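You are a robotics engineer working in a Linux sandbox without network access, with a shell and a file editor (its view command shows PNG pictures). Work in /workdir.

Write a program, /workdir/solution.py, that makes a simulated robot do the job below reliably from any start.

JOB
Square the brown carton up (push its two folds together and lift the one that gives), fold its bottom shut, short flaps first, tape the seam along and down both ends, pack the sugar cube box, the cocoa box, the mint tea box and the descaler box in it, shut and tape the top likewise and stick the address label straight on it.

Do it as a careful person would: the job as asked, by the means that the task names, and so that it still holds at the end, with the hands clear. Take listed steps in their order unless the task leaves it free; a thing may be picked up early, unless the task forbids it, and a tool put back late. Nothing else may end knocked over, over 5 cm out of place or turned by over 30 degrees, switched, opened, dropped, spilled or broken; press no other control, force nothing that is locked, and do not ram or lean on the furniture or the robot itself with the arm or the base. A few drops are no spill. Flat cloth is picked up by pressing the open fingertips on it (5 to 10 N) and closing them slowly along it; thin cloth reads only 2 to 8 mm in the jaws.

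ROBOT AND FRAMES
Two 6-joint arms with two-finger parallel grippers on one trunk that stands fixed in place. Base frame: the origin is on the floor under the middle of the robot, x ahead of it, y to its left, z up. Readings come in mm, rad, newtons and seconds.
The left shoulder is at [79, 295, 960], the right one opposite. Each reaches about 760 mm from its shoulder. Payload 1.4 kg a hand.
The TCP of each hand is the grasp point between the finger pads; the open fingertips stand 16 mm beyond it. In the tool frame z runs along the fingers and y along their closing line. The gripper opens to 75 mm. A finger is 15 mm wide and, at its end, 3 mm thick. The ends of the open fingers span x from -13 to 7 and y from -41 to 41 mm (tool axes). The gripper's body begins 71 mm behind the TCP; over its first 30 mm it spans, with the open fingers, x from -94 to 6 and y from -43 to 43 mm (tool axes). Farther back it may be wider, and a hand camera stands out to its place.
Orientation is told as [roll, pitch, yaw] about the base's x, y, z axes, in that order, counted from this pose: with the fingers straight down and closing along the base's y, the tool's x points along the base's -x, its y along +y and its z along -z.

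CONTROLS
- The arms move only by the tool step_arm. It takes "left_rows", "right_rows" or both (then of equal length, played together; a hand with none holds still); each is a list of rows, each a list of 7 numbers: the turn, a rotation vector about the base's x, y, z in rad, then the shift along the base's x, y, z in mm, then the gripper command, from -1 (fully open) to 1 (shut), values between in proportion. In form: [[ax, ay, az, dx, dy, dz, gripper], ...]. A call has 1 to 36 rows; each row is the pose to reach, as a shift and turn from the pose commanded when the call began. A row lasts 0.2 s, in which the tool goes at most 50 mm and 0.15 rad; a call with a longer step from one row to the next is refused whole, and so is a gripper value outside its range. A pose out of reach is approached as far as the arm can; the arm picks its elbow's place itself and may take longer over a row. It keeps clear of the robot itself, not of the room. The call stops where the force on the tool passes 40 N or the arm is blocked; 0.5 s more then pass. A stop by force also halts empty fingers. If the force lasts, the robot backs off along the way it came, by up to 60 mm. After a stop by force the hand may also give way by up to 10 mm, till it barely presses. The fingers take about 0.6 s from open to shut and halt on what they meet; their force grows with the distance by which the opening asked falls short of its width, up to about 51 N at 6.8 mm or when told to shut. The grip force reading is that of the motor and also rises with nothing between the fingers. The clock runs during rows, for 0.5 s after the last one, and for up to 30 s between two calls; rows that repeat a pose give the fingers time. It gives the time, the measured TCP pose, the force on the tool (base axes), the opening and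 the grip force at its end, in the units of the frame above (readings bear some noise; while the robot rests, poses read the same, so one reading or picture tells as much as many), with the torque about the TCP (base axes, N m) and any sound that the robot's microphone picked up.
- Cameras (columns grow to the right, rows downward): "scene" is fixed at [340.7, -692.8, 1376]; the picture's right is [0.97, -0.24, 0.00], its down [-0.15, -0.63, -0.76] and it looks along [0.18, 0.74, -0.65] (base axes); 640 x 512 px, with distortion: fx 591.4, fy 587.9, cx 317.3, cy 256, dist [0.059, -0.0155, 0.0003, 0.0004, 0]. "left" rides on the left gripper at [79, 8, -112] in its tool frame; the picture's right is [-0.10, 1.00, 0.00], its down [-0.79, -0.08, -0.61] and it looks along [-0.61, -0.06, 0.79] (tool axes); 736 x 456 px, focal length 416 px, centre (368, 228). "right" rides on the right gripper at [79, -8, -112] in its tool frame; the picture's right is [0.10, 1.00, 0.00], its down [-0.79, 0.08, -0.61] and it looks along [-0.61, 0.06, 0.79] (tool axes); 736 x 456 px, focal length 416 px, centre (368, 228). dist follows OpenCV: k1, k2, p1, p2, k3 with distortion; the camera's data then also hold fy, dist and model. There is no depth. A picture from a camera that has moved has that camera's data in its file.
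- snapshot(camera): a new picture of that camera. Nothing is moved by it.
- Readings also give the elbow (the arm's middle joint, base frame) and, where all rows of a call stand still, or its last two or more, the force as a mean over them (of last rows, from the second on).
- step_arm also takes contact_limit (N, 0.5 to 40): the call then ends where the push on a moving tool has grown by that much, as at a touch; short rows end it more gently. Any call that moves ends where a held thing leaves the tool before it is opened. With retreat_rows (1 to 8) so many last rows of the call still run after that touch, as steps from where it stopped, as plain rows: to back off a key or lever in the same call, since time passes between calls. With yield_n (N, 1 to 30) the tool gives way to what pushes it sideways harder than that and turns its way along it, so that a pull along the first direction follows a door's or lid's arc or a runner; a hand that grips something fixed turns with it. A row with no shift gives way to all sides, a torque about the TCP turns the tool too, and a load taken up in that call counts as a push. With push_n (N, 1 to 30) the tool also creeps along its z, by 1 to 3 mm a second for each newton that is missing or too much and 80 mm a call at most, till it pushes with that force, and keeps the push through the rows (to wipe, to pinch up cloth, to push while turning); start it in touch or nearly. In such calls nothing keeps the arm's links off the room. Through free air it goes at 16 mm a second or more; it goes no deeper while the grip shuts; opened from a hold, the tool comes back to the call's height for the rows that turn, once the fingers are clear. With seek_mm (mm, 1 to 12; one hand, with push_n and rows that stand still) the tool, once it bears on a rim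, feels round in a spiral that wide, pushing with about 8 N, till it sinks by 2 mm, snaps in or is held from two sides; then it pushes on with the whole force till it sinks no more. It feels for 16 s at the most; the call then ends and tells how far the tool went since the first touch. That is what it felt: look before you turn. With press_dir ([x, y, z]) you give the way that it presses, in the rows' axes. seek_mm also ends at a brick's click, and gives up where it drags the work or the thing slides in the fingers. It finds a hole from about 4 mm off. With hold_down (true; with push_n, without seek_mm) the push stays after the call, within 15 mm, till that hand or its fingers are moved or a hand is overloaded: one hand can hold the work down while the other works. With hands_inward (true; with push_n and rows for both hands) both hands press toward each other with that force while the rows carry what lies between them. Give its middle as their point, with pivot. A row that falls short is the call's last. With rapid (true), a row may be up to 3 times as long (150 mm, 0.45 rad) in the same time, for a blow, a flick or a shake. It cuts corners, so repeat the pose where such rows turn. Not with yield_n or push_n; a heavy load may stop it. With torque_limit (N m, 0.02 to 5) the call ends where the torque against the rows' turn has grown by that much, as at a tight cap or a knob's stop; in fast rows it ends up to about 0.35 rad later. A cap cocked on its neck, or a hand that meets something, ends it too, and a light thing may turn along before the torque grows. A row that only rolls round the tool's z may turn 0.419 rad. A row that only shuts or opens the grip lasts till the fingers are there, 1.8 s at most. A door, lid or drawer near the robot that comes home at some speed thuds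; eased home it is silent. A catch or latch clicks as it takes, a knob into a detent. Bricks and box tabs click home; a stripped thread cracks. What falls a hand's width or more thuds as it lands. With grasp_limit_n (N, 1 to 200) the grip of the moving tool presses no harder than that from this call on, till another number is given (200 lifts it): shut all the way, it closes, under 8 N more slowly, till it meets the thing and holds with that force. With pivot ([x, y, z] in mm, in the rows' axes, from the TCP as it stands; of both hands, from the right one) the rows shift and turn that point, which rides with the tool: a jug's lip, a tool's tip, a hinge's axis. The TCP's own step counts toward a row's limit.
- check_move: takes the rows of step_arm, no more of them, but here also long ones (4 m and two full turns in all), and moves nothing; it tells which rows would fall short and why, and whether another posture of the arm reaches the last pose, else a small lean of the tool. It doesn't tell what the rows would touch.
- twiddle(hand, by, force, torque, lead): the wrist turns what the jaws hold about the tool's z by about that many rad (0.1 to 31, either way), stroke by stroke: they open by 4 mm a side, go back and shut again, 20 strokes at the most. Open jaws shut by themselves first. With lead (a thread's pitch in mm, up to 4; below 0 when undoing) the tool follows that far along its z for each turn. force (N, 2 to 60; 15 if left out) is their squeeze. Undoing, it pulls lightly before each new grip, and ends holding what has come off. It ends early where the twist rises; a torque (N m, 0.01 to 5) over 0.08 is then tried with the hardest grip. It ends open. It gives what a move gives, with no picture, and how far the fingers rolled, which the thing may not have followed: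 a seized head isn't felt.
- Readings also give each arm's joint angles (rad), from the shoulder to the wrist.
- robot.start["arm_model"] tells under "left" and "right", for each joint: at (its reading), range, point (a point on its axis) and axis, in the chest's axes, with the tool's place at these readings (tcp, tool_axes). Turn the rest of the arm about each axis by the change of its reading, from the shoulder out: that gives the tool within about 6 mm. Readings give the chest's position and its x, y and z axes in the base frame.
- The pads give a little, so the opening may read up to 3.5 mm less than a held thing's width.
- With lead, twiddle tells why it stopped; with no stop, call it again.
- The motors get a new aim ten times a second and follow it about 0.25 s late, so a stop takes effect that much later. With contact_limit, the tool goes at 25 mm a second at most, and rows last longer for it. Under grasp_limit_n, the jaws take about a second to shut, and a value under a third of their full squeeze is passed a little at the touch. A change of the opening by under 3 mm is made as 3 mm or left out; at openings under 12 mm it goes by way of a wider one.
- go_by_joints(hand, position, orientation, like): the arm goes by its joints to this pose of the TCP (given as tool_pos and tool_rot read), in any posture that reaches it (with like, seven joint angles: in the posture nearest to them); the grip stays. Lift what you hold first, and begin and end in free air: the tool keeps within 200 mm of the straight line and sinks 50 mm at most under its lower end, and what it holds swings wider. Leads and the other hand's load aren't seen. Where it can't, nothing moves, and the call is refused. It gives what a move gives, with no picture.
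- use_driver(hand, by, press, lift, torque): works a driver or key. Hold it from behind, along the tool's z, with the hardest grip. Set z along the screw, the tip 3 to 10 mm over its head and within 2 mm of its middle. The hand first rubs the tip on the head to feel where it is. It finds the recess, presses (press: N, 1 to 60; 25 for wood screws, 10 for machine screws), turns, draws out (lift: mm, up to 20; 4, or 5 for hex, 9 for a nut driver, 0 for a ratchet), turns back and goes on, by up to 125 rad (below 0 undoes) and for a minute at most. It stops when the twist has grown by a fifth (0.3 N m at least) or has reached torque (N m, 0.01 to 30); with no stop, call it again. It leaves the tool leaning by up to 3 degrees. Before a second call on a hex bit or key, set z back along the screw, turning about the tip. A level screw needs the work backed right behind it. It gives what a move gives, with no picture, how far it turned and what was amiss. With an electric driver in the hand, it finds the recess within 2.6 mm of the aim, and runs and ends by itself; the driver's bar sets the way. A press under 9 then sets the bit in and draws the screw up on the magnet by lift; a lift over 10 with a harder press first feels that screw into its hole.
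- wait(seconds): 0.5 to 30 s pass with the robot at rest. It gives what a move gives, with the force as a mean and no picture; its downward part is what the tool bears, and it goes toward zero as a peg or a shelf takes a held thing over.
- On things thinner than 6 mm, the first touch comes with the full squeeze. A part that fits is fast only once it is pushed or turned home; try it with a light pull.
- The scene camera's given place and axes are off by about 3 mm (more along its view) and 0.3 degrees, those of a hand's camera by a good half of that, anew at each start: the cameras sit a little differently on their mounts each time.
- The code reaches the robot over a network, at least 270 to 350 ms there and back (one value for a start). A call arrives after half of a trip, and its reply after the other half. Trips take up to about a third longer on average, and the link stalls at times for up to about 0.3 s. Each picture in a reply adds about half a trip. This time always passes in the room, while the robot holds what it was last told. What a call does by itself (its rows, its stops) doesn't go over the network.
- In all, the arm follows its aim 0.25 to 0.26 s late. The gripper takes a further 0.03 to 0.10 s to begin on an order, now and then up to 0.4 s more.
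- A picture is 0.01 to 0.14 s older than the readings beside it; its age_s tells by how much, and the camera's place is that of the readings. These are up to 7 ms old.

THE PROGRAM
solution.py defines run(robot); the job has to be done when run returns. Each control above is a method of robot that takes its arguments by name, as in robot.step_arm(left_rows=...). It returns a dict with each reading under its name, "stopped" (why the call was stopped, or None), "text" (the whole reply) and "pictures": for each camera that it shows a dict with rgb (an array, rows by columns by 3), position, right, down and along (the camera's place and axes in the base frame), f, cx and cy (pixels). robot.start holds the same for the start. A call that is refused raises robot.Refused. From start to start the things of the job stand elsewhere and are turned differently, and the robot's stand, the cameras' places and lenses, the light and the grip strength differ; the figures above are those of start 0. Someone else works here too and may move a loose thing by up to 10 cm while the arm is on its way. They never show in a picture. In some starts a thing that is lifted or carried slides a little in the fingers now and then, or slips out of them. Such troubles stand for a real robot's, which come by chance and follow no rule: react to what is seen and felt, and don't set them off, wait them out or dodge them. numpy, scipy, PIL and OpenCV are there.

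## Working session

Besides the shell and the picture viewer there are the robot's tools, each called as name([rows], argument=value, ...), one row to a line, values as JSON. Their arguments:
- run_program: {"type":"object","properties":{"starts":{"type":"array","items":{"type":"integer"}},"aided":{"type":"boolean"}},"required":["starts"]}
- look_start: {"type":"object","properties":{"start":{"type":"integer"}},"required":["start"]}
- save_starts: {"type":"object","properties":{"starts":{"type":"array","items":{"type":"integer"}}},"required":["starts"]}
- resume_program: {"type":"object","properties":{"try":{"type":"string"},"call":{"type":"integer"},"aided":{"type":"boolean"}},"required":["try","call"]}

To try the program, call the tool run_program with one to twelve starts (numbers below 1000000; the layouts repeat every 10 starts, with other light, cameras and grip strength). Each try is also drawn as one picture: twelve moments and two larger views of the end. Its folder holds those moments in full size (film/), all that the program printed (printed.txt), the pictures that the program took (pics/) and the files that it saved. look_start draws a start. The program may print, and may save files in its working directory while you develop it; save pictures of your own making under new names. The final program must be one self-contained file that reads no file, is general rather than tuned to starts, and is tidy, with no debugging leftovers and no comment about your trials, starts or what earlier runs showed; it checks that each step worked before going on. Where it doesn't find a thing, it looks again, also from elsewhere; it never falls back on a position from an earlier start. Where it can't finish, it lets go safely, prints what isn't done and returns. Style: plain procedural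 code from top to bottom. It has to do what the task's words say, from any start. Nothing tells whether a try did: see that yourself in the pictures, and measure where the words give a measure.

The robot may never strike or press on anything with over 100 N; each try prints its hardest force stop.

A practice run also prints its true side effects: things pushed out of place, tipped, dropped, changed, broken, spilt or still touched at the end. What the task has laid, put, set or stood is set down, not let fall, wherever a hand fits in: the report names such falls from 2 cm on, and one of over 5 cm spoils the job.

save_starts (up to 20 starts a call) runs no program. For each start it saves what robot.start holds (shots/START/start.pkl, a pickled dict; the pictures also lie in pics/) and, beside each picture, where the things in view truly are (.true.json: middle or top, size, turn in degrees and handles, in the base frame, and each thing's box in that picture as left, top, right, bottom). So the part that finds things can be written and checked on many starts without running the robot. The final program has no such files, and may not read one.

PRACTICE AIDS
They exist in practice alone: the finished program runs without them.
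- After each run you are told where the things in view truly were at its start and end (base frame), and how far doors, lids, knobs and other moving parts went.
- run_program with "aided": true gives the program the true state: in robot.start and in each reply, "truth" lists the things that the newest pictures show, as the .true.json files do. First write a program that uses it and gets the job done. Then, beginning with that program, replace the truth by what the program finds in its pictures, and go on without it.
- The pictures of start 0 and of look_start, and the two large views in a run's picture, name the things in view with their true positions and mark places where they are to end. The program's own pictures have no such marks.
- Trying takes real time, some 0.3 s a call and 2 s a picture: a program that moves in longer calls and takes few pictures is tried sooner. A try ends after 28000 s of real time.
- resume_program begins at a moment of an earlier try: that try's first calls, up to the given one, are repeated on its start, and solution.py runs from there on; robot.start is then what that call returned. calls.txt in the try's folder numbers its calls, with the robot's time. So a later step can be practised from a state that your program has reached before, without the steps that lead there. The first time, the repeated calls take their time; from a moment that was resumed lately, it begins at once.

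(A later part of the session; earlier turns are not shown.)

```bash
cd /workdir && wc -l core.py sight.py steps.py main.py dev.py exp.py && cat core.py
```

```text
  302 core.py
  395 sight.py
  521 steps.py
   59 main.py
   60 dev.py
   31 exp.py
 1368 total
"""Make up the brown carton, pack the four boxes in it, tape it shut and label it.

Lengths are in mm, angles in rad and forces in N. Poses are 4 x 4 matrices in the base frame.
"""
from functools import lru_cache
from itertools import product
from types import SimpleNamespace
import cv2
import numpy as np
from scipy.optimize import least_squares
from scipy.sparse.csgraph import dijkstra
from scipy.spatial import ConvexHull
from scipy.spatial.distance import cdist
from scipy.spatial.transform import Rotation

# All that the program knows of the robot and of the things on the table.
G=SimpleNamespace()
class Trouble(Exception):
    """A step has not gone as it should."""
def require(condition,complaint):
    if not condition: raise Trouble(complaint)

#### Geometry
PI=np.pi
EX,EY,EZ=np.eye(3)
TABLE=750.
CORNERS=np.array(list(product((0.,1.),repeat=3)))
rad=np.radians
norm=np.linalg.norm
def rot(v): return cv2.Rodrigues(np.asarray(v,float))[0]
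def rotvec(R): return Rotation.from_matrix(R).as_rotvec()
def Rx(a):
    c,s=np.cos(a),np.sin(a); return np.array([[1,0,0],[0,c,-s],[0,s,c]])
def Ry(a):
    c,s=np.cos(a),np.sin(a); return np.array([[c,0,s],[0,1,0],[-s,0,c]])
def Rz(a):
    c,s=np.cos(a),np.sin(a); return np.array([[c,-s,0],[s,c,0],[0,0,1]])
def unit(v): return np.asarray(v,float)/norm(v)
def azimuth(v): return np.arctan2(v[1],v[0])
def pose(place,R=np.eye(3)):
    M=np.eye(4); M[:3,:3]=R; M[:3,3]=place; return M
def inv(M): return pose(-M[:3,:3].T@M[:3,3],M[:3,:3].T)
def ap(M,points):
    """Apply a pose to points."""
    return np.asarray(points,float)@M[:3,:3].T+M[:3,3]
def shift(M,d): return pose(M[:3,3]+d,M[:3,:3])
def nudge(x):
    """Small pose change from a shift and a turn, the turn in mm on a lever of 200 mm."""
    return pose(x[:3],rot(np.asarray(x[3:6])/200))
def slid(M,dx,dy,turn=0.,about=(0,0,0)):
    """M slid on the table and turned about the upright through one of its own points."""
    p=ap(M,about); return pose(p+[dx,dy,0],Rz(turn))@pose(-p)@M
def blend(A,B,t): return pose(A[:3,3]+(B[:3,3]-A[:3,3])*t,rot(rotvec(B[:3,:3]@A[:3,:3].T)*t)@A[:3,:3])
def apart(A,B):
    """Distance and angle between two poses."""
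    return norm(B[:3,3]-A[:3,3]),norm(rotvec(B[:3,:3]@A[:3,:3].T))
def alike(A,B,distance,angle): return all(np.less(apart(A,B),(distance,angle)))
def slab(corner,a,b,c): return corner+CORNERS@np.array([a,b,c])
def block(low,high): return low+CORNERS*np.subtract(high,low)
def cloud(slabs,step=12.):
    """Points that fill these slabs."""
    points=[]
    for s in slabs:
        sides=s[[4,2,1]]-s[0]
        grid=np.meshgrid(*[np.linspace(0,1,int(norm(v)/step)+2) if norm(v)>5 else [0.5] for v in sides])
        points.append(s[0]+np.reshape(grid,(3,-1)).T@sides)
    return np.concatenate(points)
def slab_gap(points,slabs):
    """Least distance from the points to the slabs; below zero inside one."""
    gaps=[]
    for s in slabs:
        sides=s[[4,2,1]]-s[0]; size=norm(sides,axis=1); d=abs((points-s.mean(0))@sides.T/size)-size/2
        gaps.append((norm(np.maximum(d,0),axis=1)+np.minimum(d.max(1),0)).min())
    return min(gaps)

#### The arms
SIDE={'left':1.,'right':-1.}
OTHER={'left':'right','right':'left'}
DOWN=np.diag([-1.,1,-1])
LIMITS=np.array([[-2.583,3.019],[-1.536,2.059],[0.45,3.054],[-1.536,1.536],[0.035,3.107],[-2.059,2.059]])
# Joint stiffness in N m per rad, and how far friction holds each joint behind its aim.
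STIFFNESS=np.array([80,80,80,10,10,10.])
FRICTION=np.array([4,11,9,10,9,7])/1000
# A joint that is held farther than this from its aim counts as blocked.
GREATEST_FLEX=np.array([0.2,0.2,0.2,0.21,0.39,0.39])
# The upper front corners of the two blocks that make up the robot's trunk.
TRUNK=np.array([[157,330,863],[103,330,950.]])
# The middle of the fingertips, and their edge on the camera's side, in the tool frame.
TIP=np.array([-3,0,16.])
NAIL=np.array([7,0,16.])
def shoulder(h): return np.array([60,300*SIDE[h],960.])
def chain(h,q):
    """Nominal tool pose, and the places of the joints and of the wrist motor."""
    s=-SIDE[h]; R=Rz(s*q[0]); joints=[shoulder(h)+R@[20,0,0]]
    for angle,link in zip(q[1:4],([0,0,264],[-60,0,245],[0,0,74])):
        R=R@Ry(angle); joints.append(joints[-1]+R@link)
    joints.append(joints[-1]-R[:,0]*52); R=R@Rx(s*(q[4]-PI/2))@Rz(s*q[5])
    return pose(joints[3]+R@[44,0,166.3],R),joints
def forward(h,q): return chain(h,q)[0]
def inverse(h,M):
    """Nominal joint angles for a tool pose, or None."""
    s=-SIDE[h]; wrist=ap(M,[-44,0,-166.3])-shoulder(h); swing=azimuth(wrist); R=Rz(-swing)@M[:3,:3]
    pitch=(np.arctan2(R[0,2],R[2,2])+0.5)%(2*PI)-0.5; lean=-np.arcsin(np.clip(R[1,2],-1,1))
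    roll=azimuth(((Ry(pitch)@Rx(lean)).T@R)[:,0])
    r=np.hypot(wrist[0],wrist[1])-20-74*np.sin(pitch); z=wrist[2]-74*np.cos(pitch); forearm=np.hypot(245,60)
    c=(r*r+z*z-264**2-forearm**2)/(2*264*forearm)
    if abs(c)>1: return None
    bend=np.arccos(c); upper=np.arctan2(r,z)-np.arctan2(forearm*np.sin(bend),264+forearm*c); elbow=bend+np.arctan2(60,245)
    return np.array([s*swing,upper,elbow,pitch-upper-elbow,PI/2+s*lean,s*roll])
def posed(h,q,errors=None):
    """True tool pose at these joint readings."""
    e=G.errors[h] if errors is None else errors
    return pose(shoulder(h))@nudge(e[6:12])@pose(-shoulder(h))@forward(h,q+e[:6]/200)
def angles(h,M):
    """Joint readings at which the tool truly has this pose, or None."""
    e=G.errors[h]; q=inverse(h,pose(shoulder(h))@inv(nudge(e[6:12]))@pose(-shoulder(h))@M)
    return None if q is None else q-e[:6]/200
def room(h,*poses):
    """How far the joints stay from their limits, and the wrist and its camera from the trunk, in these poses; below zero out of reach."""
    least=9.
    for M in poses:
        q=angles(h,M)
        if q is None: return -1.
        centres=abs(ap(M,[[80,0,-114],[-44,0,-166]])); trunk=norm(np.maximum(centres-TRUNK[:,None],0),axis=2)-[28,41]
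        least=min(least,(q-LIMITS[:,0]).min(),(LIMITS[:,1]-q).min(),trunk.min()/100)
    return least
def toward(h,M,d):
    """M shifted by d, or by as much of that as the arm can reach."""
    return next((shift(M,d*t) for t in np.linspace(1,0.1,10) if room(h,shift(M,d*t))>0.03),M)
def jacobian(h,q,point):
    """Metres that a point of the tool goes for each rad of each joint."""
    moved=np.array([ap(forward(h,q+d),point) for d in np.eye(6)*1e-5])
    return (moved-ap(forward(h,q),point)).T*100
def flex(h,M,force,point):
    """How far each joint's aim must lie ahead for the tool to push with this force, and the share that this is of what is allowed."""
    offsets=jacobian(h,angles(h,M),point).T@force/STIFFNESS
    return offsets,(abs(offsets)/GREATEST_FLEX).max()
def press(h,M,force,point=TIP):
    """The aim that makes the soft arm push with this force, or as hard as it may, while its tool is held at M."""
    q=angles(h,M)
    if q is None or not np.any(force): return M
    offsets,strain=flex(h,M,force,point); return posed(h,q+offsets/max(1,strain))
def facing(heading,tilt,roll=0.):
    """Tool axes with the fingers tilted from straight down toward a heading."""
    return Rz(heading)@Ry(-tilt)@Rz(roll)@DOWN
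def tip(place,R,point=TIP):
    """Tool pose that puts a point of the tool at a place."""
    return pose(place-R@point,R)
def touch(place,normal,R):
    """Tool pose whose shut fingertips just reach a surface."""
    m=abs(R.T@normal); return tip(place+normal*(m[0]*10+m[1]*3.3),R)
def reading(h): return pose(G.last[h+'_tool_pos'],Rotation.from_euler('xyz',G.last[h+'_tool_rot']).as_matrix()@DOWN)
def joints(h): return np.delete(G.last[h+'_joint angles'],2)
def here(h): return posed(h,joints(h))
def width(h): return G.last[h+'_gripper_width']

#### Moving
def forget_aim(h):
    """Take the arm's present pose for its aim."""
    G.sent[h]=reading(h); G.q[h]=joints(h); G.aim[h]=here(h); G.lag[h]=np.zeros(6); G.trim[h]=np.zeros(6)
def command(h,M):
    """The pose to send so that the tool truly gets to M, against joint friction and its load."""
    q=angles(h,M); require(q is not None,f'a pose is out of reach of the {h} arm')
    G.lag[h]=np.clip(G.lag[h]+4*(q-G.q[h]),-FRICTION,FRICTION); G.q[h]=q
    weight,centre=G.weight[h]; sag=jacobian(h,q,centre)[2]*weight/STIFFNESS if weight else 0
    return forward(h,np.clip(q+G.lag[h]+G.trim[h]+sag,LIMITS[:,0]+0.01,LIMITS[:,1]-0.01))
def steps(A,B,stride,turn): return max(1,int(np.ceil(max(np.divide(apart(A,B),(stride,turn))))))
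def play(paths,openings={},**options):
    """Send the hands through these poses, one a row, with these openings."""
    rows={h:[] for h in paths}; sent=dict(G.sent); count=len(next(iter(paths.values())))
    widths={h:np.broadcast_to(openings.get(h,G.opening[h]),count) for h in paths}
    for i in range(count):
        new={h:command(h,path[i]) for h,path in paths.items()}; n=max(steps(sent[h],new[h],48,0.145) for h in paths)
        for h in paths:
            rows[h]+=[(blend(sent[h],new[h],(j+1)/n),widths[h][i]) for j in range(n)]; G.aim[h]=paths[h][i]
        sent.update(new)
    for i in range(0,len(next(iter(rows.values()))),36):
        call={}
        for h in paths:
            A=G.sent[h]; part=rows[h][i:i+36]; G.sent[h],G.opening[h]=part[-1]
            call[h+'_rows']=[np.r_[rotvec(M[:3,:3]@A[:3,:3].T),M[:3,3]-A[:3,3],1-w/37.5].round(5).tolist() for M,w in part]
        G.last=G.robot.step_arm(**call,**options); G.heard+=G.last['text'].partition('heard:')[2].partition('\n')[0]
        if G.last['stopped'] or 'out of reach' in G.last['text']:
            for h in paths: forget_aim(h); G.adrift.add(h)
            raise Trouble(f"a move was cut short ({G.last['stopped'] or 'out of reach'})")
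def listen():
    """The sounds that have been heard since this was last asked."""
    sounds,G.heard=G.heard,''; return sounds
def anchor(h):
    """Make the arm's aim known again after a move that was cut short."""
    M=forward(h,G.q[h]); turn=Rotation.from_matrix(M[:3,:3]@DOWN).as_euler('xyz'); G.adrift.discard(h)
    try: G.last=G.robot.go_by_joints(hand=h,position=M[:3,3].tolist(),orientation=turn.tolist())
    except G.robot.Refused: return
    G.sent[h]=M; G.lag[h]=np.zeros(6); G.trim[h]=np.zeros(6)
def move(stride,turn=None,hold=0,openings={},**goals):
    """Go straight through a pose or a list of poses for each hand, by at most stride and turn a row."""
    goals={h:[G.aim[h]]+(way if isinstance(way,list) else [way]) for h,way in goals.items()}
    paths={h:[] for h in goals}; turn=turn or min(0.13,stride*0.005)
    for k in range(1,len(next(iter(goals.values())))):
        n=max(steps(way[k-1],way[k],stride,turn) for way in goals.values())
        for h,way in goals.items(): paths[h]+=[blend(way[k-1],way[k],(i+1)/n) for i in range(n)]
    play({h:path+path[-1:]*hold for h,path in paths.items()},openings)
def miss(h,point=TIP):
    """From where a point of the tool should be to where it is."""
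    return ap(here(h),point)-ap(G.aim[h],point)
def settle(*hands,within=1.5,point=TIP):
    """In free air, take out what the hands are off their aims."""
    for _ in range(3):
        off=[h for h in hands if norm(miss(h,point))>within or apart(here(h),G.aim[h])[1]>within*0.012]
        if not off: return
        for h in off:
            error=G.q[h]-joints(h); lag=np.where(abs(error)>0.003,np.sign(error)*FRICTION,G.lag[h]); onward=lag*G.lag[h]>0
            G.trim[h]=np.clip(G.trim[h]+np.where(onward,error,error/2),-0.06,0.06); G.lag[h]=np.where(onward,G.lag[h],lag*0.6)
        play({h:[G.aim[h]]*2 for h in off})
def grip(h,opening,**options): play({h:[G.aim[h]]*5},{h:opening},**options)
def wait(seconds): G.last=G.robot.wait(seconds=seconds)

#### Keeping clear
FINGER=np.array([(7,0,16),(-13,0,16),(7,3.5,16),(-13,3.5,16),(7,0,-71),(7,23,-62),(7,23,-71),(7,6,-8),(-62,0,-48),(-62,0,-71),(-62,23,-62),(-62,23,-71)],float)
HAND_BALLS=np.array([(-3,0,0,12),(-22,0,-42,36),(-44,0,-85,62),(-44,0,-150,38),(-44,0,-205,42),(80,0,-114,28),(30,0,-158,14)],float)
def hand_parts(w):
    """Convex pieces of a hand that is open by w: fingers, their slides, body, motor, camera, bracket and wrist."""
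    parts=[FINGER*[1,s,1]+[0,s*w/2,0] for s in(1,-1)]
    for s in(1,-1): parts+=[block((-96,s*w/2,-72),(-36,s*(w/2+24),-50)),block((-36,s*(w/2+23),-80),(8,s*(w/2-39),-62))]
    parts+=[block((-94,-43,-101),(6,43,-71)),block((-76,-32,-240),(-12,32,-100)),block((62,-24,-132),(98,24,-96))]
    return parts+[slab(np.array([-12,-6,-198]),(82,0,65),(0,12,0),(0,0,16)),block((-84,-45,-290),(-4,45,-200))]
@lru_cache(None)
def hand_planes(w): return [np.unique(ConvexHull(part).equations.round(4),axis=0) for part in hand_parts(w)]
def hand_gaps(M,w,points):
    """How far each point is from a hand, up to 99."""
    local=ap(inv(M),points); gaps=np.full(len(points),99.); near=np.flatnonzero((abs(local-[0,0,-135])<[150,110,205]).all(1))
    for planes in hand_planes(round(w)): gaps[near]=np.minimum(gaps[near],(local[near]@planes[:,:3].T+planes[:,3]).max(1))
    return gaps
def hand_height(M,w):
    """Height over the table of a hand's lowest part, the fingers aside."""
    return ap(M,np.concatenate(hand_parts(w)[2:]))[:,2].min()-TABLE
def carried(h,M): return np.c_[ap(M,G.load[h][:,:3]),G.load[h][:,3]]
def links(h,q):
    """Balls (centre, radius) round the links of an arm."""
    at=chain(h,q)[1]; centres=[a+(b-a)*t for a,b,n in zip(at,at[1:],(5,5,1,1)) for t in np.arange(1,n+1)/n]
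    return np.c_[centres,(40,40,40,40,56,40,40,40,40,40,42,36)]
def arm_balls(h,q,w):
    M=posed(h,q); hand=np.c_[ap(M,HAND_BALLS[:,:3]),HAND_BALLS[:,3]]; hand[:2,3]+=w/2
    return np.r_[hand,links(h,q),carried(h,M)]
def obstacles():
    """Points of all that the arms must keep clear of, and where each thing's points begin."""
    groups=[cloud(solids(name),15) for name in G.things]+[cloud([block((x-29,-y,z-100),(x-25,y,z-25)) for x,y,z in TRUNK],25)]
    if G.carton: groups.append(cloud(panels(G.carton)))
    return np.concatenate(groups),np.cumsum([0]+[len(g) for g in groups[:-1]])
def clearances(h,q,w,things):
    """Distances of an arm and its load from each thing, from the table and from the other arm."""
    points,first=things; M=posed(h,q); load=carried(h,M); balls=np.r_[links(h,q),load]
    gaps=np.minimum((cdist(points,balls[:,:3])-balls[:,3]).min(1),hand_gaps(M,w,points))
    height=(load[:,2]-load[:,3]-TABLE+5).min(initial=hand_height(M,w))
    own=arm_balls(h,q,w); other=arm_balls(OTHER[h],G.q[OTHER[h]],width(OTHER[h]))
    return np.r_[np.minimum.reduceat(gaps,first),height,(cdist(own[:,:3],other[:,:3])-own[:,3:]-other[:,3]).min()]
def route(h,goal,w):
    """Joint angles to pass through on the way to a pose, by a lazy search over lifted and backed-off postures."""
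    things=obstacles(); ends=[G.q[h],angles(h,goal)]; given=[clearances(h,q,w,things) for q in ends]
    def lack(q):
        """By how much a posture comes too near to something; near the ends of the way, their own gaps must do."""
        need=np.minimum(28,np.min([gaps+50*abs(q-end).max() for gaps,end in zip(given,ends)],0))-3
        return (need-clearances(h,q,w,things)).max()
    def toll(a,b):
        worst=0.
        for q in np.linspace(a,b,int(abs(a-b).max()/0.04)+2)[1:]:
            worst=max(worst,lack(q))
            if worst>25: break
        return (worst/7)**2
    if toll(*ends)<0.05: return np.array(ends)
    random=np.random.default_rng(0); stops=[]
    for M in(G.aim[h],goal):
        inward=unit((shoulder(h)-M[:3,3])*[1,1,0])
        for back,up,near in((40,0,0),(90,0,0),(0,50,0),(0,110,0),(0,180,0),(50,60,0),(80,130,0),(0,80,60),(0,160,80)):
            stops.append(shift(M,-M[:3,2]*back+EZ*up+inward*near))
    for _ in range(70):
        place=random.uniform([250,-80,930],[520,420,1130])*[1,SIDE[h],1]
        stops.append(pose(place,facing(*random.uniform([-1.2,0,-1.2],[0.4,1.2,1.2])*[SIDE[h],1,1])))
    nodes=np.array(ends+[q for q in(angles(h,M) for M in stops if room(h,M)>0.06) if lack(q)<3])
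    cost=cdist(nodes,nodes,'chebyshev')+0.05; known=np.zeros(cost.shape,bool)
    while True:
        onward=dijkstra(cost+1e3*~known*(known.sum()>240),indices=1,return_predecessors=True)[1]; way=[0]
        while way[-1]!=1: way.append(onward[way[-1]])
        new=[edge for edge in zip(way,way[1:]) if not known[edge]]
        if not new: break
        i,j=new[-1 if 1 in new[-1] else 0]; known[i,j]=known[j,i]=True; cost[i,j]=cost[j,i]=cost[i,j]+toll(nodes[i],nodes[j])
    log('  route',h,len(way)-2,known.sum()//2,'lack %.0f'%(7*max(toll(nodes[i],nodes[j]) for i,j in zip(way,way[1:]))**.5),worst_lack(h,nodes[way],w,things,given,ends))
    return nodes[way]
def travel(openings={},**goals):
    """Take each hand in turn to its pose, round all that is in the way."""
    for h,M in goals.items():
        require(room(h,M)>0,f'a pose is out of reach of the {h} arm')
        if h in G.adrift: anchor(h)
        opening=openings.get(h,G.opening[h]); way=route(h,M,max(width(h),opening)); path=[]
        for a,b in zip(way,way[1:]):
            leg=[posed(h,a),posed(h,b)]
            while max(steps(A,B,42,0.13) for A,B in zip(leg,leg[1:]))>1:
                leg=[posed(h,q) for q in np.linspace(a,b,len(leg)+1+len(leg)//6)]
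            path+=leg[1:]+leg[-1:]
        half=len(path)//2; path+=path[-1:]*max(0,4-half)
        play({h:path},{h:[G.opening[h]]*half+[opening]*(len(path)-half)})
def park(*hands): travel(**{h:posed(h,G.park[h]) for h in hands or SIDE if abs(G.q[h]-G.park[h]).max()>0.01})
```

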